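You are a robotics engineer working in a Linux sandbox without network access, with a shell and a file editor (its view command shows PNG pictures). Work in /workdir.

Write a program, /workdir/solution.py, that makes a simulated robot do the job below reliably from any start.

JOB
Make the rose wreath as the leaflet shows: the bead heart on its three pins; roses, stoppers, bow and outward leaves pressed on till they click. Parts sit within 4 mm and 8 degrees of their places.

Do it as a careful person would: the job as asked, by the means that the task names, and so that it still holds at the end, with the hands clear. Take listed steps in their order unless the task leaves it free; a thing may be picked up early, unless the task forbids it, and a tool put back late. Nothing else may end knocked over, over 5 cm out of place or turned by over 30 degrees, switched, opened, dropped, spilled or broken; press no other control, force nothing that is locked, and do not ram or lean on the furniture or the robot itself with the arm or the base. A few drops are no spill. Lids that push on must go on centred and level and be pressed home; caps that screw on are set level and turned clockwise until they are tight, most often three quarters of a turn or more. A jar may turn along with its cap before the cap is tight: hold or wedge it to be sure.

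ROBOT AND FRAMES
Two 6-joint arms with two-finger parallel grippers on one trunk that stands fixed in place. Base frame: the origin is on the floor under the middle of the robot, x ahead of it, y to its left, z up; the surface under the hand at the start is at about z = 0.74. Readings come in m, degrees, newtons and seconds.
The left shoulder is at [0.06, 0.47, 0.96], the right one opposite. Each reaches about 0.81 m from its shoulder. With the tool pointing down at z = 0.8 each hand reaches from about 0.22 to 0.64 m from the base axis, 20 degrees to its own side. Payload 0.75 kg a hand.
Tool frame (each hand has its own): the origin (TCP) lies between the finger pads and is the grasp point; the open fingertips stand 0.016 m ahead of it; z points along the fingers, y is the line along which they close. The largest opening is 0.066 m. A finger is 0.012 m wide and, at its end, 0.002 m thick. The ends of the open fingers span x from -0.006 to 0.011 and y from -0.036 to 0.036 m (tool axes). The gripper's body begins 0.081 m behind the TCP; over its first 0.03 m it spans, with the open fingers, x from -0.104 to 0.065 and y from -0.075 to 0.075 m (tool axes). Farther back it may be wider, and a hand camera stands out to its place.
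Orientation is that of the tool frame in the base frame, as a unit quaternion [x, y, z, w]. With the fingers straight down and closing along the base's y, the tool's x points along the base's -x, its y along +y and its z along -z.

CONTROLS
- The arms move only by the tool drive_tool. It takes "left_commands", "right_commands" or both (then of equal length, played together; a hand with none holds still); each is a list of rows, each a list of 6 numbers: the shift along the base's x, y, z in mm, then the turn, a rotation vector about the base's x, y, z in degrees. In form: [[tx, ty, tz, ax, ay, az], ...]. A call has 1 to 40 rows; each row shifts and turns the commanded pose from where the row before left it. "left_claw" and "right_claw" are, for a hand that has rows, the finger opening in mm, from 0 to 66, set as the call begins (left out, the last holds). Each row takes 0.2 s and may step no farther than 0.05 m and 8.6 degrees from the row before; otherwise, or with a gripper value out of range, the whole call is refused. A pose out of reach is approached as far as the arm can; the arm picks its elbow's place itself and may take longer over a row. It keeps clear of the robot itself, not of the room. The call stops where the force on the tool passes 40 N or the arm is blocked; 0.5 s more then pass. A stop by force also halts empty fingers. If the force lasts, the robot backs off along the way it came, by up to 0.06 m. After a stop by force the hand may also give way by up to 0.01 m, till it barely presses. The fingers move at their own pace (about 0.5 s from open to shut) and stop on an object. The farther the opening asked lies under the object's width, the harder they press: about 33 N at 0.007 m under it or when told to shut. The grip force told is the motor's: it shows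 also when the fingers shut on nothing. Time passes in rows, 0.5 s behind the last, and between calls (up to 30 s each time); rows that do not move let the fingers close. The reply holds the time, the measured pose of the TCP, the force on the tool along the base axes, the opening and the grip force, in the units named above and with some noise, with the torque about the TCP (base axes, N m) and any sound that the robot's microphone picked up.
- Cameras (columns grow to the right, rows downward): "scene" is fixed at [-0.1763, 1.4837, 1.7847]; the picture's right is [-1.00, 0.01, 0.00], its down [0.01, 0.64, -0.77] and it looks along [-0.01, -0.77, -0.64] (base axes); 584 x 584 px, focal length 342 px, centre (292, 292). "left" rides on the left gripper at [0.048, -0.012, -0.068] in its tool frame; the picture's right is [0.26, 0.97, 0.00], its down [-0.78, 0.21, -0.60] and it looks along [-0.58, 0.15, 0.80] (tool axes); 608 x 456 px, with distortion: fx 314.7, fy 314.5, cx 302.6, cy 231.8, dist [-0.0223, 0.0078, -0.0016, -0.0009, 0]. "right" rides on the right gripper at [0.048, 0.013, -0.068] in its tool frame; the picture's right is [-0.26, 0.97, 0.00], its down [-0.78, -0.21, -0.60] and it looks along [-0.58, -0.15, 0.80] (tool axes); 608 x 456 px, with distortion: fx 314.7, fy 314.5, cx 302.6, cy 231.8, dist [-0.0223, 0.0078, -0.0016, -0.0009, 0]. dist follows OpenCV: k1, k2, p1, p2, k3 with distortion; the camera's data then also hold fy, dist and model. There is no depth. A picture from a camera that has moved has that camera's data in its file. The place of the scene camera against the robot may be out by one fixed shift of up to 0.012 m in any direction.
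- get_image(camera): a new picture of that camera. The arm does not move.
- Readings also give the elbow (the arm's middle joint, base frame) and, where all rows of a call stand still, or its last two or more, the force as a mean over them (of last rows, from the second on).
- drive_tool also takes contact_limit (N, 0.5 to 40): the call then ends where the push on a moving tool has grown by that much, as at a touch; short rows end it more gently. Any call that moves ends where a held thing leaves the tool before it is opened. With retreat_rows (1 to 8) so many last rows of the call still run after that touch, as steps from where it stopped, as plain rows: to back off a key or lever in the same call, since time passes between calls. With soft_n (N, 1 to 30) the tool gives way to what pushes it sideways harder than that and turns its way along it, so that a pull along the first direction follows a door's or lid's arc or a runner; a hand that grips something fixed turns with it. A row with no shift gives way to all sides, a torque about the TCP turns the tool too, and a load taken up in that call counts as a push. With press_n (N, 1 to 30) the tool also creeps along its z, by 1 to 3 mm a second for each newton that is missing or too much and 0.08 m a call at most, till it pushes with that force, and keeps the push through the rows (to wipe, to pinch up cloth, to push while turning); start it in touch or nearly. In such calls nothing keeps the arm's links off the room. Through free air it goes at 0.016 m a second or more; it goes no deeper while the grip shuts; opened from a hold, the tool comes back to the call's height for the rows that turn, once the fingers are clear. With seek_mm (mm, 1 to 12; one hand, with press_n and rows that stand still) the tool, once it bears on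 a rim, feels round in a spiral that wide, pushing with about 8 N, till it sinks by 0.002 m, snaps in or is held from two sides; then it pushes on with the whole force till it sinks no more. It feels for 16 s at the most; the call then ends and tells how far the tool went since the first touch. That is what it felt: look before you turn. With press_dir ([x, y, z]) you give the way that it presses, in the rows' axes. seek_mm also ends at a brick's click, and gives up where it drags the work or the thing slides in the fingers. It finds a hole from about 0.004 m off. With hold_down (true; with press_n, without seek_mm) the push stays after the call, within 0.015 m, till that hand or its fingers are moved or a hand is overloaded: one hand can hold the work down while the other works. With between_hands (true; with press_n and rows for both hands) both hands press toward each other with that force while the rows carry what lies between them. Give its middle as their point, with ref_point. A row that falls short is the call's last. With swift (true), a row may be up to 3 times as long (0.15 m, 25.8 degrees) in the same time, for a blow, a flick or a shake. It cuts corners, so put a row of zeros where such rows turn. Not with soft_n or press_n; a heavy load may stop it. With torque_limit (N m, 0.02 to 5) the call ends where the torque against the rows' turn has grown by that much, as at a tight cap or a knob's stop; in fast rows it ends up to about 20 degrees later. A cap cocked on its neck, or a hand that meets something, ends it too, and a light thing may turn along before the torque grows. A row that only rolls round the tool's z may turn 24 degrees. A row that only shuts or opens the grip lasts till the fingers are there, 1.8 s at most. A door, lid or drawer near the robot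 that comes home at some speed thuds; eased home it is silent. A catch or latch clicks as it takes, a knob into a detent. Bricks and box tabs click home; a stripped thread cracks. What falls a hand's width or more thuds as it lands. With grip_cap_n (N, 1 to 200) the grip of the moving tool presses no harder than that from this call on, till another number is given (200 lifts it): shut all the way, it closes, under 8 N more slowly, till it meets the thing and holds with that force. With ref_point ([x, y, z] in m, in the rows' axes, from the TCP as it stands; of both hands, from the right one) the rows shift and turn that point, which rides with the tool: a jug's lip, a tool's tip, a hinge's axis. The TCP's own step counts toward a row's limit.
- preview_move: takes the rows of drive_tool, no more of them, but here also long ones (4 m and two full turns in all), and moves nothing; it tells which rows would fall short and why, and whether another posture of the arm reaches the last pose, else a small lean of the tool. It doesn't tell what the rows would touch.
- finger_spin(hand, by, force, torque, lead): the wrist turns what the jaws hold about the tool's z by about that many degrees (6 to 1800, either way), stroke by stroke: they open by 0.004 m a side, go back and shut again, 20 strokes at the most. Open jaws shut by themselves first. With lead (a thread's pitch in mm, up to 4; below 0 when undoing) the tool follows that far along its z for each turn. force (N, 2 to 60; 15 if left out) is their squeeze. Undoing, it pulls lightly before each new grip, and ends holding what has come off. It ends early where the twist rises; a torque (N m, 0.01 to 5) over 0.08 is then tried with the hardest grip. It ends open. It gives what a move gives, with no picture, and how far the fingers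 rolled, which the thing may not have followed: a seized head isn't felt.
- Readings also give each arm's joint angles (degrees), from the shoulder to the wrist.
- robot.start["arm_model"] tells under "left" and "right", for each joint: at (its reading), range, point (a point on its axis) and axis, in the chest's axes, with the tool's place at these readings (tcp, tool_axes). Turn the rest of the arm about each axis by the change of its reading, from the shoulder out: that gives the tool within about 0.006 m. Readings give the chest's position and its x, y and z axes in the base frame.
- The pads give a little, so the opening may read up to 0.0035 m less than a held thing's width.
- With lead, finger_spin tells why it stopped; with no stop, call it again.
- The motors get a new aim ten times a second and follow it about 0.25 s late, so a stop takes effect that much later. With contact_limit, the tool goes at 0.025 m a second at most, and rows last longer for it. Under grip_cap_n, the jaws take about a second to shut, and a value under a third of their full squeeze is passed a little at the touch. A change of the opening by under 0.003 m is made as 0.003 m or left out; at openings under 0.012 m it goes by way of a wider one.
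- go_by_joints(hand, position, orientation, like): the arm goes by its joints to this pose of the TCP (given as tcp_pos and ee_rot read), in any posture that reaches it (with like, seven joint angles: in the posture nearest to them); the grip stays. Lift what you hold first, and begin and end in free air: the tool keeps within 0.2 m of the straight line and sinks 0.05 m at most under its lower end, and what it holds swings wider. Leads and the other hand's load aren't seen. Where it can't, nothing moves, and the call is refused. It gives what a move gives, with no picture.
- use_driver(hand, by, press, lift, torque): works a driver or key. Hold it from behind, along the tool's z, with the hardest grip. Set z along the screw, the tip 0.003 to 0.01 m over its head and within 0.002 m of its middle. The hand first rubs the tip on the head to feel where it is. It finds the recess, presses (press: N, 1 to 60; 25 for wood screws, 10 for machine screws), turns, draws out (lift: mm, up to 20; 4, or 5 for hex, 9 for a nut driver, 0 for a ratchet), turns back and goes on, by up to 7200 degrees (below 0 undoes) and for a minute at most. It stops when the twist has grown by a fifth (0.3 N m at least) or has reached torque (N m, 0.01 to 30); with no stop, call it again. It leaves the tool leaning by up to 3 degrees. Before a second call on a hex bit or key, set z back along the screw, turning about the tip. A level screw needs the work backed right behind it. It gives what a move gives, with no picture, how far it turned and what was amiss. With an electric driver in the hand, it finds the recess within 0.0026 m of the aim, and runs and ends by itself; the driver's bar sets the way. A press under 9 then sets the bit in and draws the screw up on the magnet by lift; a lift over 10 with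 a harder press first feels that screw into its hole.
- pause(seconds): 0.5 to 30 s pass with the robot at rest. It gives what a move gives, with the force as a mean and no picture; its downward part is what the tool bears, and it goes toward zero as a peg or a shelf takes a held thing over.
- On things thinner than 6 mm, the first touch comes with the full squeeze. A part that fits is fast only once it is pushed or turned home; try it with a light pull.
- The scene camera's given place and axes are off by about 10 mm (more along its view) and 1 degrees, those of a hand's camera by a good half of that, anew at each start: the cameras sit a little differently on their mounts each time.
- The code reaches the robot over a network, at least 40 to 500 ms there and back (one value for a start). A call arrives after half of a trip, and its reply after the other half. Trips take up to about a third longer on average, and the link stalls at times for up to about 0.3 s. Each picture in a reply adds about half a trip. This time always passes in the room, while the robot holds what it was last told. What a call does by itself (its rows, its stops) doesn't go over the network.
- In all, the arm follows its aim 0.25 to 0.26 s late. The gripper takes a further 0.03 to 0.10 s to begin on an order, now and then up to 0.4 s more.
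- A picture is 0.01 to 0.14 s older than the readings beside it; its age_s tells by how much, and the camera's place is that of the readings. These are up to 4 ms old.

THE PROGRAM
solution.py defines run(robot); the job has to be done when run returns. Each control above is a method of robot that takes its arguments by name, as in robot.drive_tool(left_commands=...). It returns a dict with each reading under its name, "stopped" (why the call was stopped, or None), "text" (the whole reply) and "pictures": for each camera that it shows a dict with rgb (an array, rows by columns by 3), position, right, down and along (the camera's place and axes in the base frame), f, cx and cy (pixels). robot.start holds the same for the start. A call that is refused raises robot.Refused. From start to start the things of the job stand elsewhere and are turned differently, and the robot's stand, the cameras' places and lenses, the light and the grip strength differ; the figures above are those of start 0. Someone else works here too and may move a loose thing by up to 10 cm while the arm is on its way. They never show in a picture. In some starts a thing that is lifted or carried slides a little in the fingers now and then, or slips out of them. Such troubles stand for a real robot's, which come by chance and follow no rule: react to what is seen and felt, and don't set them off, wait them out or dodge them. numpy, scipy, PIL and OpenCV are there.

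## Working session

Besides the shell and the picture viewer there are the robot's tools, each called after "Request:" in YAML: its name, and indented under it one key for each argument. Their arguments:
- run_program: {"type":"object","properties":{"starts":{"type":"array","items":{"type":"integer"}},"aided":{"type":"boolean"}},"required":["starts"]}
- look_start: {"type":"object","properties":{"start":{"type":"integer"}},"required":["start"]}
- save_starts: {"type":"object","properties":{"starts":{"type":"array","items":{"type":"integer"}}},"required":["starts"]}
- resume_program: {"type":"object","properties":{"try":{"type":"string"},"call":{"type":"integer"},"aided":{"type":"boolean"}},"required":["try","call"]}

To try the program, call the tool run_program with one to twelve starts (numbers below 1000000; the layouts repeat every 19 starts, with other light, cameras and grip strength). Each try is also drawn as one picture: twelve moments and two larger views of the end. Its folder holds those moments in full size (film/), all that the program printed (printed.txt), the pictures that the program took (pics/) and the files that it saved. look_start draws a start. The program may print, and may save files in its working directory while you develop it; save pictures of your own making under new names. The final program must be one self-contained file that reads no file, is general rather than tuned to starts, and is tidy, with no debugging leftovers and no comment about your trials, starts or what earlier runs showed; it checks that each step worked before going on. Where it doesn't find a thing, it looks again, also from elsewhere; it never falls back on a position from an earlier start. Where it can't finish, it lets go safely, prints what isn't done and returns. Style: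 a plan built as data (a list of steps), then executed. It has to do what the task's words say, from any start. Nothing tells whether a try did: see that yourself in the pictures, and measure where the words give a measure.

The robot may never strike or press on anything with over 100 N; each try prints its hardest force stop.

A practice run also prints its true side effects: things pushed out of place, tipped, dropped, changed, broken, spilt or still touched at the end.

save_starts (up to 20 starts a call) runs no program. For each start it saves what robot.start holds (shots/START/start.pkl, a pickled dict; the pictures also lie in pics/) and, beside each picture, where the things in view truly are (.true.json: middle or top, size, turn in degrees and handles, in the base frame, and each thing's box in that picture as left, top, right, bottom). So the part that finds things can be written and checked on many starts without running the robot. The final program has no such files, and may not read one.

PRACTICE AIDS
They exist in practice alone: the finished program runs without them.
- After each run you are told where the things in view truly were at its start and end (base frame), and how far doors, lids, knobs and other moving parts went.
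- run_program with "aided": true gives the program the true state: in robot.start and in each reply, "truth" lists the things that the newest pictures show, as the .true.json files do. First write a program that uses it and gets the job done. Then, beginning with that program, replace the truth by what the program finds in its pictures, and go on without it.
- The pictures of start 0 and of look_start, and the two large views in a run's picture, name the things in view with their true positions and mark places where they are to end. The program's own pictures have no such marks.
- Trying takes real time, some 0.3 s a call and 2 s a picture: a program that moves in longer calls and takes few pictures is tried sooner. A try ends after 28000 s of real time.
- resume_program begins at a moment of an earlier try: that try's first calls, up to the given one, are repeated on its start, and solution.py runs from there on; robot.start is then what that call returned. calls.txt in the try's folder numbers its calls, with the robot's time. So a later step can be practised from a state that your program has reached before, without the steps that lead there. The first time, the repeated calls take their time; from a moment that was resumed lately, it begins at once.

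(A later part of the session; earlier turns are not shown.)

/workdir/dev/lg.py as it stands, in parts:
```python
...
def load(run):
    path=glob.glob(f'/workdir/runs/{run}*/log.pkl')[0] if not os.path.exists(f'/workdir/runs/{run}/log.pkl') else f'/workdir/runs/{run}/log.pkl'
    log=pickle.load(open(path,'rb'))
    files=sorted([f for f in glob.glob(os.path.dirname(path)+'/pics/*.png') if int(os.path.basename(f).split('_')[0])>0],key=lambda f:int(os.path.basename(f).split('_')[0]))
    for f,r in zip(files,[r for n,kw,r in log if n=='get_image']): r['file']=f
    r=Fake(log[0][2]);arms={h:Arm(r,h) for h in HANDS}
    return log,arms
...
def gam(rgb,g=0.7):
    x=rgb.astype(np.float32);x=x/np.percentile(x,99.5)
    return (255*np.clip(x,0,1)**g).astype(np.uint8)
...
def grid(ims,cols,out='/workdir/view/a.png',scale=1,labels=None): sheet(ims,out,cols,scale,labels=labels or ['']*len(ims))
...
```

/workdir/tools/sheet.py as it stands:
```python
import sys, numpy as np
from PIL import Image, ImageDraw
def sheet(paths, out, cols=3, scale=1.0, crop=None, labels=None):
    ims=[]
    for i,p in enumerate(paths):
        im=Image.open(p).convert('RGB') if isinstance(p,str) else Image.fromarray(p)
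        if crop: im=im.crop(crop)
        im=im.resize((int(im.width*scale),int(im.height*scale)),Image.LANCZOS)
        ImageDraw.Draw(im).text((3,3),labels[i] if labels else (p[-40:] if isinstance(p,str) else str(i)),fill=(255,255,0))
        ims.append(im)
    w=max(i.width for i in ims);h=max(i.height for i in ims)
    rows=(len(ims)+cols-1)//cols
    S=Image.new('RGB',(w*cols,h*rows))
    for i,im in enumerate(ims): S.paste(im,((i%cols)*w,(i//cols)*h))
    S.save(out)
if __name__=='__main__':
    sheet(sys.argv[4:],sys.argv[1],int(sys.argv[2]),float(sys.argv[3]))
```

Request:
run_program:
  starts: [107,108,109,110,111,112,113,114,115,116,117,118]

```text
start 107: the program ran to its end; ended at 1137 s after 737 calls; force stops 0; side effects: none; picture: runs/037_start107/film.png
truly, at the start (base frame, m): pegged heart form middle [0.392, 0.07, 0.762], turned -90.0 degrees; leaf sprig middle [0.247, 0.3, 0.75], turned -92.0 degrees; leaf sprig middle [0.302, 0.191, 0.75], turned -79.0 degrees; leaf sprig middle [0.571, 0.543, 0.75], turned -134.0 degrees; leaf sprig middle [0.559, 0.333, 0.75], turned -82.0 degrees; eyelet bead heart middle [0.351, 0.428, 0.747], turned -95.0 degrees; cream silk rose middle [0.401, -0.254, 0.76], turned -145.0 degrees; cream silk rose middle [0.613, -0.294, 0.76], turned -57.0 degrees; pink silk rose middle [0.32, -0.235, 0.76], turned 59.0 degrees; pink silk rose middle [0.431, -0.174, 0.76], turned 97.0 degrees; red silk rose middle [0.59, -0.125, 0.76], turned 20.0 degrees; pink silk rose middle [0.502, -0.268, 0.76], turned 72.0 degrees; pink silk rose middle [0.445, -0.354, 0.76], turned 161.0 degrees; pink silk rose middle [0.648, -0.377, 0.76], turned 2.0 degrees; red stopper middle [0.435, 0.484,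 0.75], turned -101.0 degrees; red stopper middle [0.604, 0.453, 0.75], turned -99.0 degrees
truly, at the end (base frame, m): pegged heart form middle [0.386, 0.071, 0.762], turned -89.0 degrees; leaf sprig middle [0.418, -0.098, 0.774], turned 169.0 degrees; leaf sprig middle [0.407, 0.24, 0.774], turned 13.0 degrees; leaf sprig middle [0.532, 0.181, 0.774], turned -66.0 degrees; leaf sprig middle [0.539, -0.03, 0.774], turned -112.0 degrees; eyelet bead heart middle [0.388, 0.072, 0.771], turned -89.0 degrees; cream silk rose middle [0.316, 0.069, 0.784], turned -109.0 degrees; cream silk rose middle [0.46, 0.036, 0.784], turned -93.0 degrees; cream silk rose middle [0.458, 0.108, 0.784], turned -168.0 degrees; pink silk rose middle [0.359, 0.042, 0.784], turned 36.0 degrees; red silk rose middle [0.408, 0.044, 0.784], turned 127.0 degrees; red silk rose middle [0.406, 0.098, 0.784], turned 47.0 degrees; pink silk rose middle [0.402, 0.151, 0.784], turned 162.0 degrees; pink silk rose middle [0.453, 0.163, 0.784], turned -45.0 degrees; pink silk rose middle [0.357, 0.098, 0.784], turned 47.0 degrees; pink bow middle [0.234, 0.067, 0.774], turned -88.0 degrees
The wreath is finished.

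start 108: the program ran to its end; ended at 1316 s after 733 calls; force stops 0; side effects: none; picture: runs/037_start108/film.png
truly, at the start (base frame, m): pegged heart form middle [0.392, 0.07, 0.762], turned -90.0 degrees; leaf sprig middle [0.244, 0.347, 0.75], turned -91.0 degrees; leaf sprig middle [0.311, 0.195, 0.75], turned -67.0 degrees; leaf sprig middle [0.566, 0.501, 0.75], turned -46.0 degrees; leaf sprig middle [0.564, 0.368, 0.75], turned -58.0 degrees; eyelet bead heart middle [0.372, 0.432, 0.747], turned -89.0 degrees; cream silk rose middle [0.342, -0.293, 0.76], turned -55.0 degrees; cream silk rose middle [0.586, -0.281, 0.76], turned -38.0 degrees; pink silk rose middle [0.247, -0.33, 0.76], turned 77.0 degrees; pink silk rose middle [0.466, -0.313, 0.76], turned -14.0 degrees; red silk rose middle [0.243, -0.241, 0.76], turned -170.0 degrees; red silk rose middle [0.574, -0.193, 0.76], turned -142.0 degrees; pink silk rose middle [0.44, -0.154, 0.76], turned 86.0 degrees; pink silk rose middle [0.49, -0.229, 0.76], turned 5.0 degrees; pink silk rose middle [0.541, -0.375, 0.76], turned -142.0 degrees; pink silk rose middle [0.423, -0.392, 0.76], turned -75.0 degrees
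truly, at the end (base frame, m): pegged heart form middle [0.39, 0.074, 0.762], turned -88.0 degrees; leaf sprig middle [0.425, -0.095, 0.774], turned 171.0 degrees; leaf sprig middle [0.544, -0.024, 0.774], turned -109.0 degrees; leaf sprig middle [0.535, 0.186, 0.774], turned -66.0 degrees; eyelet bead heart middle [0.393, 0.074, 0.771], turned -88.0 degrees; cream silk rose middle [0.464, 0.04, 0.784], turned -37.0 degrees; red silk rose middle [0.412, 0.048, 0.784], turned 57.0 degrees; pink silk rose middle [0.361, 0.101, 0.784], turned 92.0 degrees; pink silk rose middle [0.363, 0.045, 0.784], turned -24.0 degrees; pink silk rose middle [0.411, -0.005, 0.784], turned -92.0 degrees; pink silk rose middle [0.462, -0.015, 0.784], turned -138.0 degrees; red stopper middle [0.338, -0.013, 0.777], turned -13.0 degrees; pink bow middle [0.238, 0.068, 0.774], turned -86.0 degrees; red letter block middle [0.336, -0.54, 0.761], turned -76.0 degrees; pink letter block middle [0.466, -0.53, 0.761], turned -108.0 degrees; grey letter block middle [0.326, -0.64, 0.761], turned -83.0 degrees
The wreath is finished.

start 109: the program ran to its end; ended at 1551 s after 812 calls; force stops 0; side effects: none; picture: runs/037_start109/film.png
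truly, at the start (base frame, m): pegged heart form middle [0.392, 0.07, 0.762], turned -90.0 degrees; leaf sprig middle [0.292, 0.295, 0.75], turned -80.0 degrees; leaf sprig middle [0.264, 0.139, 0.75], turned -94.0 degrees; leaf sprig middle [0.58, 0.514, 0.75], turned 7.0 degrees; leaf sprig middle [0.562, 0.417, 0.75], turned -132.0 degrees; eyelet bead heart middle [0.352, 0.434, 0.747], turned -90.0 degrees; cream silk rose middle [0.362, -0.23, 0.76], turned -85.0 degrees; cream silk rose middle [0.289, -0.153, 0.76], turned 123.0 degrees; cream silk rose middle [0.502, -0.291, 0.76], turned 39.0 degrees; pink silk rose middle [0.264, -0.232, 0.76], turned 66.0 degrees; pink silk rose middle [0.427, -0.151, 0.76], turned -32.0 degrees; red silk rose middle [0.271, -0.351, 0.76], turned -165.0 degrees; red silk rose middle [0.361, -0.305, 0.76], turned 53.0 degrees; pink silk rose middle [0.609, -0.299, 0.76], turned 84.0 degrees; pink silk rose middle [0.521, -0.197, 0.76], turned -166.0 degrees; pink silk rose middle [0.603, -0.209, 0.76], turned 106.0 degrees
truly, at the end (base frame, m): pegged heart form middle [0.391, 0.073, 0.762], turned -89.0 degrees; leaf sprig middle [0.423, -0.096, 0.774], turned 172.0 degrees; leaf sprig middle [0.543, -0.029, 0.774], turned -111.0 degrees; eyelet bead heart middle [0.393, 0.074, 0.771], turned -89.0 degrees; cream silk rose middle [0.321, 0.072, 0.784], turned -61.0 degrees; cream silk rose middle [0.465, 0.038, 0.784], turned -105.0 degrees; red silk rose middle [0.412, 0.046, 0.784], turned 83.0 degrees; red silk rose middle [0.412, 0.1, 0.784], turned -64.0 degrees; pink silk rose middle [0.461, -0.017, 0.784], turned -174.0 degrees; pink silk rose middle [0.363, 0.044, 0.784], turned 150.0 degrees; pink silk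 rose middle [0.363, 0.1, 0.784], turned 121.0 degrees; pink silk rose middle [0.41, -0.007, 0.784], turned 41.0 degrees; pink bow middle [0.239, 0.071, 0.774], turned -89.0 degrees; red letter block middle [0.336, -0.54, 0.761], turned -76.0 degrees; pink letter block middle [0.466, -0.53, 0.761], turned -108.0 degrees; grey letter block middle [0.326, -0.64, 0.761], turned -83.0 degrees
red rose: the red rose is no longer where it was
The wreath is finished.

start 110: the program ran to its end; ended at 1231 s after 744 calls; force stops 0; side effects: none; picture: runs/037_start110/film.png
truly, at the start (base frame, m): pegged heart form middle [0.392, 0.07, 0.762], turned -90.0 degrees; leaf sprig middle [0.255, 0.321, 0.75], turned -58.0 degrees; leaf sprig middle [0.263, 0.19, 0.75], turned -76.0 degrees; leaf sprig middle [0.583, 0.549, 0.75], turned 12.0 degrees; leaf sprig middle [0.566, 0.433, 0.75], turned -50.0 degrees; eyelet bead heart middle [0.348, 0.432, 0.747], turned -88.0 degrees; cream silk rose middle [0.487, -0.151, 0.76], turned -52.0 degrees; cream silk rose middle [0.261, -0.155, 0.76], turned -43.0 degrees; cream silk rose middle [0.568, -0.38, 0.76], turned 156.0 degrees; pink silk rose middle [0.267, -0.239, 0.76], turned 66.0 degrees; pink silk rose middle [0.623, -0.266, 0.76], turned 145.0 degrees; red silk rose middle [0.347, -0.341, 0.76], turned 155.0 degrees; red silk rose middle [0.373, -0.243, 0.76], turned -170.0 degrees; pink silk rose middle [0.391, -0.17, 0.76], turned -88.0 degrees; pink silk rose middle [0.613, -0.174, 0.76], turned -103.0 degrees; pink silk rose middle [0.539, -0.23, 0.76], turned 173.0 degrees
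truly, at the end (base frame, m): pegged heart form middle [0.395, 0.07, 0.762], turned -90.0 degrees; leaf sprig middle [0.425, -0.099, 0.774], turned 170.0 degrees; leaf sprig middle [0.543, 0.179, 0.774], turned -67.0 degrees; leaf sprig middle [0.418, 0.239, 0.774], turned 13.0 degrees; eyelet bead heart middle [0.397, 0.071, 0.771], turned -90.0 degrees; cream silk rose middle [0.467, 0.107, 0.784], turned 30.0 degrees; cream silk rose middle [0.325, 0.07, 0.784], turned -148.0 degrees; pink silk rose middle [0.366, 0.098, 0.784], turned 170.0 degrees; red silk rose middle [0.416, 0.043, 0.784], turned 65.0 degrees; pink silk rose middle [0.412, 0.15, 0.784], turned -128.0 degrees; pink silk rose middle [0.413, -0.01, 0.784], turned -165.0 degrees; pink silk rose middle [0.367, 0.042, 0.784], turned -79.0 degrees; pink bow middle [0.243, 0.07, 0.774], turned -92.0 degrees; red letter block middle [0.336, -0.54, 0.761], turned -76.0 degrees; pink letter block middle [0.466, -0.53, 0.761], turned -108.0 degrees; grey letter block middle [0.326, -0.64, 0.761], turned -83.0 degrees
The wreath is finished.

start 111: the program ran to its end; ended at 1197 s after 765 calls; force stops 0; side effects: none; picture: runs/037_start111/film.png
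truly, at the start (base frame, m): pegged heart form middle [0.342, 0.02, 0.762], turned -90.0 degrees; leaf sprig middle [0.303, 0.352, 0.75], turned -108.0 degrees; leaf sprig middle [0.229, 0.18, 0.75], turned -100.0 degrees; leaf sprig middle [0.499, 0.449, 0.75], turned -95.0 degrees; leaf sprig middle [0.5, 0.3, 0.75], turned -81.0 degrees; eyelet bead heart middle [0.307, 0.376, 0.747], turned -88.0 degrees; cream silk rose middle [0.308, -0.293, 0.76], turned -77.0 degrees; cream silk rose middle [0.31, -0.215, 0.76], turned -31.0 degrees; cream silk rose middle [0.44, -0.384, 0.76], turned 86.0 degrees; pink silk rose middle [0.224, -0.249, 0.76], turned 46.0 degrees; pink silk rose middle [0.425, -0.198, 0.76], turned -15.0 degrees; red silk rose middle [0.225, -0.37, 0.76], turned -10.0 degrees; red silk rose middle [0.341, -0.43, 0.76], turned -154.0 degrees; pink silk rose middle [0.556, -0.363, 0.76], turned 135.0 degrees; pink silk rose middle [0.397, -0.272, 0.76], turned -52.0 degrees; pink silk rose middle [0.501, -0.248, 0.76], turned -18.0 degrees
truly, at the end (base frame, m): pegged heart form middle [0.372, 0.016, 0.762], turned -92.0 degrees; leaf sprig middle [0.395, -0.155, 0.774], turned 167.0 degrees; leaf sprig middle [0.525, 0.118, 0.774], turned -69.0 degrees; leaf sprig middle [0.519, -0.093, 0.774], turned -114.0 degrees; eyelet bead heart middle [0.375, 0.016, 0.771], turned -92.0 degrees; cream silk rose middle [0.302, 0.019, 0.784], turned 79.0 degrees; cream silk rose middle [0.443, -0.023, 0.784], turned -48.0 degrees; cream silk rose middle [0.446, 0.049, 0.784], turned -108.0 degrees; pink silk rose middle [0.444, 0.105, 0.784], turned 78.0 degrees; pink silk rose middle [0.438, -0.077, 0.784], turned -77.0 degrees; red silk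 rose middle [0.392, -0.012, 0.784], turned -147.0 degrees; red silk rose middle [0.394, 0.042, 0.784], turned 37.0 degrees; pink silk rose middle [0.393, 0.095, 0.784], turned -7.0 degrees; pink silk rose middle [0.343, -0.011, 0.784], turned 158.0 degrees; pink silk rose middle [0.387, -0.065, 0.784], turned -178.0 degrees; pink silk rose middle [0.345, 0.045, 0.784], turned 28.0 degrees
red rose: the fingers did not get down to the red rose
The wreath is finished.

start 112: the program ran to its end; ended at 1867 s after 1016 calls; force stops 0; side effects: none; picture: runs/037_start112/film.png
truly, at the start (base frame, m): pegged heart form middle [0.392, 0.07, 0.762], turned -90.0 degrees; leaf sprig middle [0.252, 0.307, 0.75], turned -65.0 degrees; leaf sprig middle [0.268, 0.201, 0.75], turned -103.0 degrees; leaf sprig middle [0.55, 0.437, 0.75], turned 133.0 degrees; leaf sprig middle [0.598, 0.177, 0.75], turned -179.0 degrees; eyelet bead heart middle [0.344, 0.431, 0.747], turned -93.0 degrees; cream silk rose middle [0.64, -0.212, 0.76], turned 121.0 degrees; cream silk rose middle [0.324, -0.364, 0.76], turned 114.0 degrees; cream silk rose middle [0.411, -0.317, 0.76], turned -89.0 degrees; pink silk rose middle [0.593, -0.092, 0.76], turned -70.0 degrees; pink silk rose middle [0.257, -0.151, 0.76], turned 116.0 degrees; red silk rose middle [0.312, -0.235, 0.76], turned 3.0 degrees; red silk rose middle [0.647, -0.354, 0.76], turned -79.0 degrees; pink silk rose middle [0.421, -0.149, 0.76], turned -98.0 degrees; pink silk rose middle [0.49, -0.259, 0.76], turned -82.0 degrees; pink silk rose middle [0.56, -0.341, 0.76], turned 85.0 degrees
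truly, at the end (base frame, m): pegged heart form middle [0.322, 0.026, 0.762], turned -90.0 degrees; leaf sprig middle [0.346, 0.195, 0.774], turned 12.0 degrees; leaf sprig middle [0.472, -0.078, 0.774], turned -113.0 degrees; leaf sprig middle [0.47, 0.133, 0.774], turned -68.0 degrees; leaf sprig middle [0.351, -0.144, 0.774], turned 170.0 degrees; eyelet bead heart middle [0.323, 0.027, 0.771], turned -90.0 degrees; cream silk rose middle [0.395, -0.01, 0.784], turned 120.0 degrees; cream silk rose middle [0.251, 0.026, 0.784], turned -71.0 degrees; cream silk rose middle [0.394, 0.062, 0.784], turned -70.0 degrees; pink silk rose middle [0.39, 0.117, 0.784], turned -10.0 degrees; pink silk rose middle [0.339, 0.106, 0.784], turned -177.0 degrees; red silk rose middle [0.342, -0.001, 0.784], turned 154.0 degrees; red silk rose middle [0.342, 0.053, 0.784], turned -30.0 degrees; pink silk rose middle [0.34, -0.054, 0.784], turned -81.0 degrees; pink silk rose middle [0.293, 0.054, 0.784], turned -62.0 degrees; pink silk rose middle [0.293, -0.002, 0.784], turned 79.0 degrees
leaf sprig: the left arm was stopped on its way
bow: no bow is in sight and in reach
bow: no bow is in sight and in reach
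bow: no bow is in sight and in reach
bow: no bow is in sight and in reach
bow: no bow is in sight and in reach
bow: no bow is in sight and in reach
bow: no bow is in sight and in reach
Not done: 1 x bow

start 113: the program ran to its end; ended at 1154 s after 744 calls; force stops 0; side effects: none; picture: runs/037_start113/film.png
truly, at the start (base frame, m): pegged heart form middle [0.392, 0.07, 0.762], turned -90.0 degrees; leaf sprig middle [0.255, 0.32, 0.75], turned -91.0 degrees; leaf sprig middle [0.278, 0.175, 0.75], turned -73.0 degrees; leaf sprig middle [0.555, 0.466, 0.75], turned -106.0 degrees; leaf sprig middle [0.551, 0.355, 0.75], turned 20.0 degrees; eyelet bead heart middle [0.37, 0.408, 0.747], turned -90.0 degrees; cream silk rose middle [0.458, -0.405, 0.76], turned -144.0 degrees; cream silk rose middle [0.316, -0.192, 0.76], turned -39.0 degrees; cream silk rose middle [0.589, -0.356, 0.76], turned -152.0 degrees; pink silk rose middle [0.591, -0.093, 0.76], turned 155.0 degrees; pink silk rose middle [0.492, -0.158, 0.76], turned -16.0 degrees; red silk rose middle [0.271, -0.299, 0.76], turned -88.0 degrees; red silk rose middle [0.64, -0.231, 0.76], turned -122.0 degrees; pink silk rose middle [0.485, -0.312, 0.76], turned 153.0 degrees; pink silk rose middle [0.401, -0.157, 0.76], turned -57.0 degrees; pink silk rose middle [0.395, -0.316, 0.76], turned 86.0 degrees
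truly, at the end (base frame, m): pegged heart form middle [0.391, 0.072, 0.762], turned -89.0 degrees; leaf sprig middle [0.423, -0.097, 0.774], turned 170.0 degrees; leaf sprig middle [0.413, 0.242, 0.774], turned 12.0 degrees; leaf sprig middle [0.539, 0.181, 0.774], turned -69.0 degrees; eyelet bead heart middle [0.394, 0.072, 0.771], turned -89.0 degrees; cream silk rose middle [0.463, 0.11, 0.784], turned -49.0 degrees; cream silk rose middle [0.321, 0.071, 0.784], turned -25.0 degrees; cream silk rose middle [0.464, 0.038, 0.784], turned -148.0 degrees; pink silk rose middle [0.458, 0.164, 0.784], turned -110.0 degrees; pink silk rose middle [0.363, 0.044, 0.784], turned -51.0 degrees; red silk rose middle [0.412, 0.046, 0.784], turned 152.0 degrees; red silk rose middle [0.411, 0.1, 0.784], turned -90.0 degrees; pink silk rose middle [0.41, -0.007, 0.784], turned -163.0 degrees; pink silk rose middle [0.362, 0.1, 0.784], turned -60.0 degrees; pink silk rose middle [0.461, -0.017, 0.784], turned 21.0 degrees; pink silk rose middle [0.408, 0.153, 0.784], turned -45.0 degrees
The wreath is finished.

start 114: the program ran to its end; ended at 1232 s after 729 calls; force stops 0; side effects: none; picture: runs/037_start114/film.png
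truly, at the start (base frame, m): pegged heart form middle [0.392, 0.17, 0.762], turned -90.0 degrees; leaf sprig middle [0.28, 0.443, 0.75], turned -76.0 degrees; leaf sprig middle [0.264, 0.244, 0.75], turned -80.0 degrees; leaf sprig middle [0.57, 0.576, 0.75], turned -151.0 degrees; leaf sprig middle [0.594, 0.311, 0.75], turned 27.0 degrees; eyelet bead heart middle [0.373, 0.52, 0.747], turned -88.0 degrees; cream silk rose middle [0.378, -0.063, 0.76], turned -17.0 degrees; cream silk rose middle [0.555, -0.237, 0.76], turned -19.0 degrees; pink silk rose middle [0.445, -0.245, 0.76], turned 2.0 degrees; red silk rose middle [0.238, -0.227, 0.76], turned 146.0 degrees; red silk rose middle [0.378, -0.136, 0.76], turned 170.0 degrees; pink silk rose middle [0.606, -0.157, 0.76], turned -16.0 degrees; pink silk rose middle [0.576, -0.078, 0.76], turned -92.0 degrees; pink silk rose middle [0.347, -0.216, 0.76], turned -53.0 degrees; pink silk rose middle [0.453, -0.091, 0.76], turned -167.0 degrees; red stopper middle [0.641, 0.651, 0.75], turned 28.0 degrees
truly, at the end (base frame, m): pegged heart form middle [0.395, 0.17, 0.762], turned -89.0 degrees; leaf sprig middle [0.546, 0.068, 0.774], turned -113.0 degrees; leaf sprig middle [0.416, 0.339, 0.774], turned 14.0 degrees; leaf sprig middle [0.542, 0.279, 0.774], turned -67.0 degrees; eyelet bead heart middle [0.398, 0.17, 0.771], turned -89.0 degrees; cream silk rose middle [0.468, 0.135, 0.784], turned 6.0 degrees; cream silk rose middle [0.467, 0.207, 0.784], turned -150.0 degrees; cream silk rose middle [0.324, 0.169, 0.784], turned 27.0 degrees; pink silk rose middle [0.366, 0.141, 0.784], turned -45.0 degrees; pink silk rose middle [0.411, 0.25, 0.784], turned -174.0 degrees; red silk rose middle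 [0.415, 0.143, 0.784], turned 16.0 degrees; red silk rose middle [0.415, 0.197, 0.784], turned 44.0 degrees; pink silk rose middle [0.413, 0.09, 0.784], turned 12.0 degrees; pink silk rose middle [0.462, 0.262, 0.784], turned -170.0 degrees; pink silk rose middle [0.464, 0.08, 0.784], turned 126.0 degrees; pink silk rose middle [0.366, 0.197, 0.784], turned 106.0 degrees
The wreath is finished.

start 115: the program ran to its end; ended at 1580 s after 884 calls; force stops 0; side effects: none; picture: runs/037_start115/film.png
truly, at the start (base frame, m): pegged heart form middle [0.392, -0.03, 0.762], turned -90.0 degrees; leaf sprig middle [0.255, 0.224, 0.75], turned -85.0 degrees; leaf sprig middle [0.278, 0.097, 0.75], turned -130.0 degrees; leaf sprig middle [0.572, 0.328, 0.75], turned -7.0 degrees; leaf sprig middle [0.706, 0.455, 0.75], turned -48.0 degrees; eyelet bead heart middle [0.372, 0.332, 0.747], turned -90.0 degrees; cream silk rose middle [0.334, -0.337, 0.76], turned -75.0 degrees; cream silk rose middle [0.234, -0.251, 0.76], turned -43.0 degrees; cream silk rose middle [0.545, -0.384, 0.76], turned 67.0 degrees; pink silk rose middle [0.502, -0.303, 0.76], turned -175.0 degrees; pink silk rose middle [0.426, -0.27, 0.76], turned 47.0 degrees; red silk rose middle [0.542, -0.474, 0.76], turned 153.0 degrees; red silk rose middle [0.601, -0.196, 0.76], turned 38.0 degrees; pink silk rose middle [0.334, -0.254, 0.76], turned -117.0 degrees; pink silk rose middle [0.251, -0.376, 0.76], turned -109.0 degrees; pink silk rose middle [0.246, -0.451, 0.76], turned 5.0 degrees
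truly, at the end (base frame, m): pegged heart form middle [0.39, -0.029, 0.762], turned -89.0 degrees; leaf sprig middle [0.411, 0.14, 0.774], turned 14.0 degrees; leaf sprig middle [0.536, 0.082, 0.774], turned -63.0 degrees; leaf sprig middle [0.421, -0.198, 0.774], turned 170.0 degrees; eyelet bead heart middle [0.392, -0.028, 0.771], turned -89.0 degrees; cream silk rose middle [0.32, -0.03, 0.784], turned -129.0 degrees; cream silk rose middle [0.463, -0.063, 0.784], turned 146.0 degrees; cream silk rose middle [0.462, 0.009, 0.784], turned 95.0 degrees; pink silk rose middle [0.361, -0.001, 0.784], turned -164.0 degrees; red silk rose middle [0.41, -0.001, 0.784], turned -154.0 degrees; red silk rose middle [0.411, -0.055, 0.784], turned 62.0 degrees; pink silk rose middle [0.406, 0.052, 0.784], turned 116.0 degrees; pink silk rose middle [0.46, -0.119, 0.784], turned -39.0 degrees; pink silk rose middle [0.457, 0.063, 0.784], turned 81.0 degrees; pink silk rose middle [0.362, -0.057, 0.784], turned -39.0 degrees; red stopper middle [0.336, -0.115, 0.777], turned 103.0 degrees
pink rose: the fingers did not close on the pink rose
The wreath is finished.

start 116: the program ran to its end; ended at 1278 s after 794 calls; force stops 0; side effects: none; picture: runs/037_start116/film.png
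truly, at the start (base frame, m): pegged heart form middle [0.356, 0.07, 0.762], turned -90.0 degrees; leaf sprig middle [0.256, 0.297, 0.75], turned -84.0 degrees; leaf sprig middle [0.255, 0.177, 0.75], turned -132.0 degrees; leaf sprig middle [0.524, 0.342, 0.75], turned 121.0 degrees; leaf sprig middle [0.56, 0.517, 0.75], turned -77.0 degrees; eyelet bead heart middle [0.34, 0.427, 0.747], turned -87.0 degrees; cream silk rose middle [0.503, -0.315, 0.76], turned 10.0 degrees; cream silk rose middle [0.358, -0.179, 0.76], turned -157.0 degrees; cream silk rose middle [0.425, -0.326, 0.76], turned -3.0 degrees; pink silk rose middle [0.246, -0.208, 0.76], turned -179.0 degrees; pink silk rose middle [0.558, -0.123, 0.76], turned -20.0 degrees; red silk rose middle [0.235, -0.363, 0.76], turned -21.0 degrees; red silk rose middle [0.436, -0.185, 0.76], turned -108.0 degrees; pink silk rose middle [0.523, -0.236, 0.76], turned 54.0 degrees; pink silk rose middle [0.61, -0.314, 0.76], turned -6.0 degrees; pink silk rose middle [0.317, -0.348, 0.76], turned -44.0 degrees
truly, at the end (base frame, m): pegged heart form middle [0.398, 0.08, 0.762], turned -88.0 degrees; leaf sprig middle [0.417, 0.249, 0.774], turned 15.0 degrees; leaf sprig middle [0.432, -0.089, 0.774], turned 171.0 degrees; leaf sprig middle [0.544, 0.191, 0.774], turned -65.0 degrees; eyelet bead heart middle [0.402, 0.08, 0.771], turned -88.0 degrees; cream silk rose middle [0.328, 0.078, 0.784], turned 56.0 degrees; pink silk rose middle [0.369, 0.107, 0.784], turned 26.0 degrees; red silk rose middle [0.418, 0.107, 0.784], turned -127.0 degrees; red silk rose middle [0.42, 0.053, 0.784], turned 117.0 degrees; pink silk rose middle [0.371, 0.051, 0.784], turned 21.0 degrees; red stopper middle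 [0.346, -0.007, 0.777], turned -105.0 degrees; pink bow middle [0.246, 0.076, 0.774], turned -91.0 degrees; red letter block middle [0.336, -0.54, 0.761], turned -76.0 degrees; pink letter block middle [0.466, -0.53, 0.761], turned -108.0 degrees; grey letter block middle [0.326, -0.64, 0.761], turned -83.0 degrees; white letter block middle [0.456, -0.635, 0.761], turned -100.0 degrees
The wreath is finished.

start 117: the program ran to its end; ended at 1226 s after 743 calls; force stops 0; side effects: none; picture: runs/037_start117/film.png
truly, at the start (base frame, m): pegged heart form middle [0.392, 0.07, 0.762], turned -90.0 degrees; leaf sprig middle [0.352, 0.399, 0.75], turned -108.0 degrees; leaf sprig middle [0.305, 0.189, 0.75], turned -101.0 degrees; leaf sprig middle [0.636, 0.54, 0.75], turned 14.0 degrees; leaf sprig middle [0.573, 0.425, 0.75], turned -90.0 degrees; eyelet bead heart middle [0.37, 0.408, 0.747], turned -90.0 degrees; cream silk rose middle [0.429, -0.146, 0.76], turned -80.0 degrees; cream silk rose middle [0.25, -0.233, 0.76], turned 95.0 degrees; cream silk rose middle [0.529, -0.189, 0.76], turned 88.0 degrees; pink silk rose middle [0.597, -0.284, 0.76], turned 150.0 degrees; pink silk rose middle [0.633, -0.183, 0.76], turned -17.0 degrees; red silk rose middle [0.288, -0.315, 0.76], turned 160.0 degrees; red silk rose middle [0.372, -0.38, 0.76], turned -81.0 degrees; pink silk rose middle [0.339, -0.167, 0.76], turned -118.0 degrees; pink silk rose middle [0.258, -0.145, 0.76], turned -2.0 degrees; pink silk rose middle [0.44, -0.228, 0.76], turned 159.0 degrees
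truly, at the end (base frame, m): pegged heart form middle [0.392, 0.07, 0.762], turned -90.0 degrees; leaf sprig middle [0.421, -0.099, 0.774], turned 170.0 degrees; leaf sprig middle [0.542, -0.033, 0.774], turned -112.0 degrees; eyelet bead heart middle [0.394, 0.071, 0.771], turned -90.0 degrees; cream silk rose middle [0.465, 0.034, 0.784], turned -97.0 degrees; cream silk rose middle [0.322, 0.07, 0.784], turned 100.0 degrees; cream silk rose middle [0.465, 0.106, 0.784], turned 40.0 degrees; pink silk rose middle [0.364, 0.098, 0.784], turned 166.0 degrees; pink silk rose middle [0.461, 0.161, 0.784], turned 15.0 degrees; red silk rose middle [0.413, 0.043, 0.784], turned 45.0 degrees; red silk rose middle [0.413, 0.097, 0.784], turned -170.0 degrees; pink silk rose middle [0.364, 0.042, 0.784], turned -179.0 degrees; pink silk rose middle [0.41, -0.01, 0.784], turned 0.0 degrees; pink silk rose middle [0.41, 0.15, 0.784], turned 43.0 degrees; pink silk rose middle [0.461, -0.021, 0.784], turned 0.0 degrees; pink bow middle [0.24, 0.072, 0.774], turned -94.0 degrees
The wreath is finished.

start 118: the program ran to its end; ended at 1394 s after 748 calls; force stops 0; side effects: none; picture: runs/037_start118/film.png
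truly, at the start (base frame, m): pegged heart form middle [0.392, 0.07, 0.762], turned -90.0 degrees; leaf sprig middle [0.255, 0.32, 0.75], turned -80.0 degrees; leaf sprig middle [0.327, 0.215, 0.75], turned -84.0 degrees; leaf sprig middle [0.577, 0.466, 0.75], turned 90.0 degrees; leaf sprig middle [0.536, 0.309, 0.75], turned 84.0 degrees; eyelet bead heart middle [0.356, 0.415, 0.747], turned -89.0 degrees; cream silk rose middle [0.515, -0.327, 0.76], turned 85.0 degrees; cream silk rose middle [0.323, -0.151, 0.76], turned 156.0 degrees; cream silk rose middle [0.467, -0.176, 0.76], turned 166.0 degrees; pink silk rose middle [0.298, -0.282, 0.76], turned 71.0 degrees; pink silk rose middle [0.394, -0.22, 0.76], turned 94.0 degrees; red silk rose middle [0.336, -0.359, 0.76], turned 154.0 degrees; red silk rose middle [0.602, -0.284, 0.76], turned 101.0 degrees; pink silk rose middle [0.552, -0.167, 0.76], turned -25.0 degrees; pink silk rose middle [0.521, -0.252, 0.76], turned 114.0 degrees; pink silk rose middle [0.443, -0.293, 0.76], turned 171.0 degrees
truly, at the end (base frame, m): pegged heart form middle [0.39, 0.067, 0.762], turned -88.0 degrees; leaf sprig middle [0.424, -0.102, 0.774], turned 171.0 degrees; leaf sprig middle [0.536, 0.178, 0.774], turned -67.0 degrees; leaf sprig middle [0.411, 0.237, 0.774], turned 13.0 degrees; leaf sprig middle [0.543, -0.033, 0.774], turned -111.0 degrees; eyelet bead heart middle [0.392, 0.067, 0.771], turned -88.0 degrees; cream silk rose middle [0.32, 0.065, 0.784], turned 123.0 degrees; pink silk rose middle [0.406, 0.147, 0.784], turned 129.0 degrees; pink silk rose middle [0.363, 0.038, 0.784], turned -4.0 degrees; pink bow middle [0.238, 0.063, 0.774], turned -87.0 degrees; red letter block middle [0.336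, -0.54, 0.761], turned -76.0 degrees; pink letter block middle [0.466, -0.53, 0.761], turned -108.0 degrees; grey letter block middle [0.326, -0.64, 0.761], turned -83.0 degrees; white letter block middle [0.456, -0.635, 0.761], turned -100.0 degrees; heart topper middle [0.541, -0.62, 0.768], turned -70.0 degrees; masking tape middle [0.686, 0.42, 0.752], turned -90.0 degrees
The wreath is finished.
```

```bash
cd /workdir; md5sum solution.py; cat runs/037_start112/printed.txt; ls runs/037_start112/pics | wc -l; ls runs/037_start112/film; grep -n -i "stop\|left the\|thud" runs/037_start112/calls.txt | cut -c1-220 | head -20; head -5 runs/037_start112/calls.txt | cut -c1-250
```

```text
e51cdbebb8a82dfbfc924f2b25fe3b88  solution.py
leaf sprig: the left arm was stopped on its way
bow: no bow is in sight and in reach
bow: no bow is in sight and in reach
bow: no bow is in sight and in reach
bow: no bow is in sight and in reach
bow: no bow is in sight and in reach
bow: no bow is in sight and in reach
bow: no bow is in sight and in reach
Not done: 1 x bow
424
00_0s.png
01_51s.png
02_98s.png
03_170s.png
04_274s.png
05_434s.png
06_673s.png
07_831s.png
08_1029s.png
09_1267s.png
10_1565s.png
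11_1867s.png
1 2.8 s drive_tool
2 5.9 s drive_tool
3 6.9 s drive_tool
4 7.1 s get_image
5 10.5 s drive_tool
```

View /workdir/runs/037_start112/film.png

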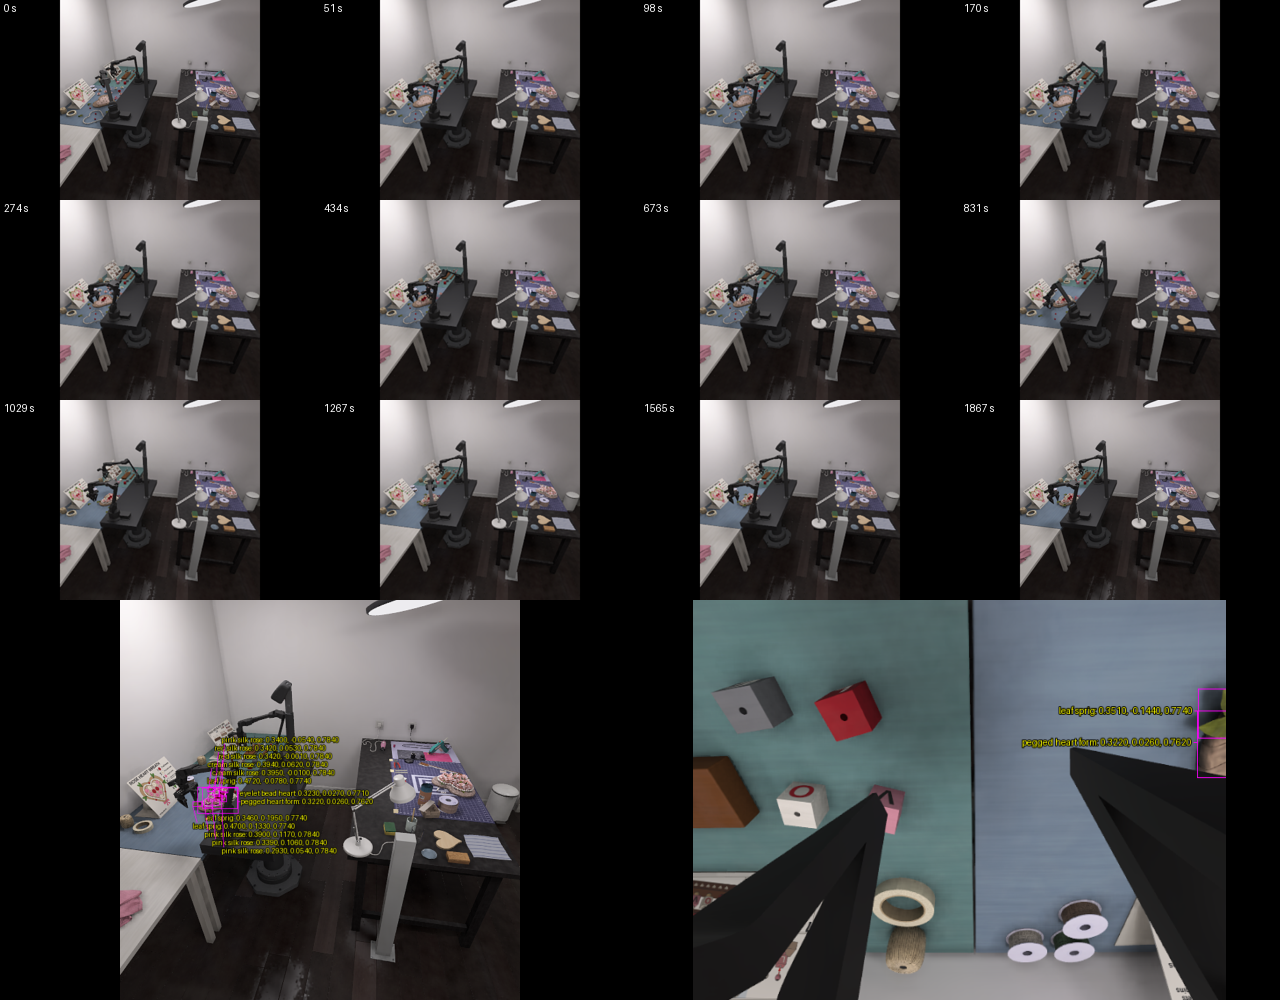

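```bash
cd /workdir; ls runs/037_start112/pics | head -8; cat runs/037_start112/pics/$(ls runs/037_start112/pics | grep json | head -1) | head -c 900; echo; cat dev/lg.py | head -60; cat dev/rec.py | head -80
```

```text
000_left.json
000_left.png
000_right.json
000_right.png
000_scene.json
000_scene.png
005_left.json
005_left.png
{"position": [0.2981, 0.061, 1.0786], "right": [-0.2502, 0.968, 0.0202], "down": [0.7851, 0.1907, 0.5893], "along": [0.5666, 0.1633, -0.8077], "f": 314.7, "cx": 302.6, "cy": 231.8, "fy": 314.5, "dist": [-0.0223, 0.0078, -0.0016, -0.0009, 0], "model": "radial", "age_s": 0.022}
import sys,pickle,glob,os
sys.path.insert(0,'/workdir/dev');sys.path.insert(0,'/workdir/tools')
from core import *
from sheet import sheet
np.set_printoptions(precision=4,suppress=True,linewidth=200)
class Fake:
    def __init__(s,start): s.start=start
def load(run):
    path=glob.glob(f'/workdir/runs/{run}*/log.pkl')[0] if not os.path.exists(f'/workdir/runs/{run}/log.pkl') else f'/workdir/runs/{run}/log.pkl'
    log=pickle.load(open(path,'rb'))
    files=sorted([f for f in glob.glob(os.path.dirname(path)+'/pics/*.png') if int(os.path.basename(f).split('_')[0])>0],key=lambda f:int(os.path.basename(f).split('_')[0]))
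    for f,r in zip(files,[r for n,kw,r in log if n=='get_image']): r['file']=f
    r=Fake(log[0][2]);arms={h:Arm(r,h) for h in HANDS}
    return log,arms
def pic(reply):
    c,p=next(iter(reply['pictures'].items()));p=dict(p)
    if p['rgb'] is None: p['rgb']=np.array(Image.open(reply['file']).convert('RGB'))
    if p['rgb'].ndim<3: p['rgb']=cv2.imdecode(p['rgb'],1)
    return c,p
def gam(rgb,g=0.7):
    x=rgb.astype(np.float32);x=x/np.percentile(x,99.5)
    return (255*np.clip(x,0,1)**g).astype(np.uint8)
from PIL import Image,ImageDraw
def plot(series,title='',size=(330,220),equal=False):
    """series: list of (x,y,colour or list of colours,line)"""
    im=Image.new('RGB',size,'white');d=ImageDraw.Draw(im)
    X=np.concatenate([np.ravel(s[0]) for s in series]);Y=np.concatenate([np.ravel(s[1]) for s in series])
    x0,x1,y0,y1=X.min(),X.max()+1e-9,Y.min(),Y.max()+1e-9
    if equal:
        s=max((x1-x0)/(size[0]-50),(y1-y0)/(size[1]-35));x1=x0+s*(size[0]-50);y1=y0+s*(size[1]-35)
    f=lambda x,y:(40+(x-x0)/(x1-x0)*(size[0]-50),size[1]-18-(y-y0)/(y1-y0)*(size[1]-35))
    def ticks(a,b):
        st=10**np.floor(np.log10((b-a)/2.5));st*=max([k for k in(1,2,5) if (b-a)/(st*k)>=2.5]);return np.arange(np.ceil(a/st),np.floor(b/st)+1)*st
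    for t in ticks(x0,x1): d.line([f(t,y0),f(t,y1)],fill=(220,220,220));d.text((f(t,y0)[0]-8,size[1]-14),f'{t:.4g}',fill='black')
    for t in ticks(y0,y1): d.line([f(x0,t),f(x1,t)],fill=(220,220,220) if abs(t)>1e-12 else (120,120,120));d.text((1,f(x0,t)[1]-5),f'{t:.4g}',fill='black')
    for s in series:
        P=[f(x,y) for x,y in zip(s[0],s[1])]
        if len(s)>3 and s[3]: d.line(P,fill=s[2])
        for i,(x,y) in enumerate(P): d.ellipse([x-1.5,y-1.5,x+1.5,y+1.5],fill=s[2] if isinstance(s[2],(str,tuple)) else s[2][i])
    d.text((45,1),title,fill='black');return np.array(im)
def grid(ims,cols,out='/workdir/view/a.png',scale=1,labels=None): sheet(ims,out,cols,scale,labels=labels or ['']*len(ims))
def views_of(run,tags=None):
    """yields (note, View) with the run's calibration"""
    log,arms=load(run);out=[];form=None
    for n,kw,r in log:
        if n=='note' and kw['tag']=='calib':
            for a,e in zip(arms.values(),kw['errors']): a.set_errors(e)
            form=kw['form']
    note={}
    for n,kw,r in log:
        if n in('drive_tool','pause','go_by_joints'):
            for a in arms.values(): a.reply=r
        elif n=='note' and kw['tag'] not in('aim','calib'): note=kw
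        elif n=='get_image':
            if tags is None or note.get('tag') in tags:
                c,p=pic(r)
                if c in arms: v=View(arms[c],p);v.truth=r.get('truth');v.n=r.get('n');v.note=note;out.append(v)
            note={}
    return out,arms,form
def draw(v,pts,col=(0,255,0),im=None,s=2,g=0.7,r=1):
import pickle, time, os
np.set_printoptions(precision=4, suppress=True, linewidth=200)
class Recorder:
    def __init__(s, robot):
        s._r = robot; s.start = robot.start; s.Refused = robot.Refused; s.log = [('start', {}, robot.start)]; s.n = 0; s.truth = None
    def __getattr__(s, name):
        f = getattr(s._r, name)
        def g(**kw):
            r = f(**kw); s.n += 1
            r2 = dict(r); r2.pop('text', None); r2['n'] = s.n
            if r.get('pictures'):
                r2['pictures'] = {c: dict(p, rgb=None) for c, p in r['pictures'].items()}
                s.truth = r.get('truth')
            else: r2.pop('truth', None)
            s.log.append((name, kw, r2)); return r
        return g
    def note(s, tag, **kw): s.log.append(('note', dict(kw, tag=tag), {}))
    def save(s): pickle.dump(s.log, open('log.pkl', 'wb'))
def this_start(): return int(os.getcwd().split('start')[-1].split('_')[0])
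real_run = run
def run(robot):
    import sys, traceback
    robot = Recorder(robot); NOTES.append(robot.note); out = sys.stdout; sys.stdout = open('out.txt', 'w', buffering=1); t0 = time.time()
    try: go(robot)
    except BaseException:
        traceback.print_exc(file=sys.stdout); print(traceback.format_exc()[-200:], file=out)
    finally:
        print('END cpu', time.process_time(), 'wall', time.time() - t0, 'calls', robot.n)
        sys.stdout.close(); sys.stdout = out; robot.save()
```

```bash
cd /workdir; cat > /tmp/tr112.py <<'E'
import sys,glob,json,os
sys.path.insert(0,'/workdir/dev')
from lg import *
run=sys.argv[1]
T={int(l.split()[0]):float(l.split()[1]) for l in open(f'runs/{run}/calls.txt')}
fs=sorted(glob.glob(f'runs/{run}/pics/*.png'),key=lambda f:int(os.path.basename(f).split('_')[0]))
print(len(fs))
for f in fs[3:]:
    j=json.load(open(f[:-3]+'json'));n=int(os.path.basename(f).split('_')[0])
    if n>int(sys.argv[2]) and n<int(sys.argv[3]): print(os.path.basename(f),T.get(n-1),np.round(j['position'],2),end=' | ')
E
python3 /tmp/tr112.py 037_start112 560 860
```

```text
212
562_left.png 971.5 [0.31 0.18 0.91] | 575_left.png 994.4 [0.38 0.51 0.88] | 581_left.png 1003.3 [0.37 0.51 0.83] | 584_left.png 1007.7 [0.36 0.03 0.96] | 587_left.png 1014.5 [0.37 0.03 0.9 ] | 601_left.png 1041.0 [0.58 0.49 0.89] | 606_left.png 1049.8 [0.58 0.49 0.83] | 609_left.png 1054.6 [0.5  0.13 0.96] | 612_left.png 1059.2 [0.5  0.13 0.9 ] | 628_left.png 1100.6 [0.49 0.13 0.91] | 632_left.png 1106.0 [0.6  0.3  0.85] | 637_left.png 1118.0 [0.6  0.27 0.8 ] | 649_right.png 1144.1 [ 0.4  -0.16  1.09] | 652_right.png 1147.1 [ 0.4 -0.4  1.1] | 655_right.png 1153.1 [ 0.18 -0.39  1.1 ] | 658_right.png 1158.5 [ 0.18 -0.15  1.09] | 662_left.png 1164.3 [0.41 0.24 1.09] | 665_left.png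 1167.6 [0.43 0.54 1.1 ] | 668_left.png 1175.2 [0.18 0.54 1.1 ] | 671_left.png 1178.5 [0.19 0.26 1.09] | 675_left.png 1183.3 [0.35 0.16 0.85] | 681_left.png 1191.9 [0.32 0.18 0.8 ] | 685_left.png 1199.6 [ 0.26 -0.11  0.82] | 696_right.png 1217.8 [ 0.33 -0.22  0.88] | 701_right.png 1224.4 [ 0.32 -0.21  0.83] | 706_right.png 1236.8 [ 0.42 -0.03  0.96] | 709_right.png 1241.1 [ 0.43 -0.04  0.9 ] | 723_right.png 1263.5 [ 0.42 -0.04  0.91] | 727_left.png 1268.1 [0.22 0.27 0.89] | 732_left.png 1276.7 [0.21 0.27 0.83] | 735_left.png 1281.3 [0.37 0.16 0.97] | 738_left.png 1286.5 [0.35 0.16 0.91] | 751_left.png 1310.2 [0.37 0.15 0.92] | 755_left.png 1314.8 [0.51 0.19 0.93] | 759_left.png 1323.1 [0.5  0.06 0.9 ] | 762_left.png 1327.8 [0.59 0.31 0.89] | 765_left.png 1332.6 [0.56 0.28 0.86] | 770_left.png 1341.7 [0.57 0.26 0.81] | 777_right.png 1364.2 [ 0.23 -0.12  1.08] | 781_left.png 1369.4 [ 0.33 -0.03  0.94] | 786_left.png 1386.8 [ 0.33 -0.06  0.88] | 800_left.png 1409.1 [ 0.32 -0.04  0.88] | 808_right.png 1422.4 [ 0.4  -0.09  1.1 ] | 811_right.png 1434.7 [ 0.4  -0.32  1.1 ] | 814_right.png 1439.6 [ 0.18 -0.31  1.11] | 817_right.png 1445.4 [ 0.18 -0.07  1.09] | 821_left.png 1453.2 [0.41 0.16 1.08] | 824_left.png 1465.3 [0.43 0.46 1.09] | 828_left.png 1472.2 [0.18 0.46 1.1 ] | 831_left.png 1476.6 [0.18 0.18 1.09] | 835_right.png 1482.0 [ 0.18 -0.15  0.94] | 838_right.png 1488.8 [ 0.31 -0.2   0.91] | 841_right.png 1493.6 [ 0.34 -0.09  0.92] | 848_right.png 1504.1 [ 0.4  -0.12  1.1 ] | 851_right.png 1518.7 [ 0.4  -0.36  1.1 ] | 854_right.png 1524.5 [ 0.18 -0.35  1.1 ] | 857_right.png 1529.5 [ 0.18 -0.11  1.1 ] | 
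```

```bash
cd /workdir; cat > /tmp/sh.py <<'E'
import sys,glob
sys.path.insert(0,'/workdir/dev')
from lg import *
run=sys.argv[1];ns=[int(a) for a in sys.argv[3:]]
fs=[glob.glob(f'runs/{run}/pics/{n:03d}_*.png')[0] for n in ns]
grid([gam(np.array(Image.open(f).convert('RGB'))) for f in fs],int(sys.argv[2]),scale=0.6,labels=[os.path.basename(f) for f in fs])
E
python3 /tmp/sh.py 037_start112 4 584 609 628 632 637 658 671 675 681 685 696 706
```

```text
(no output)
```

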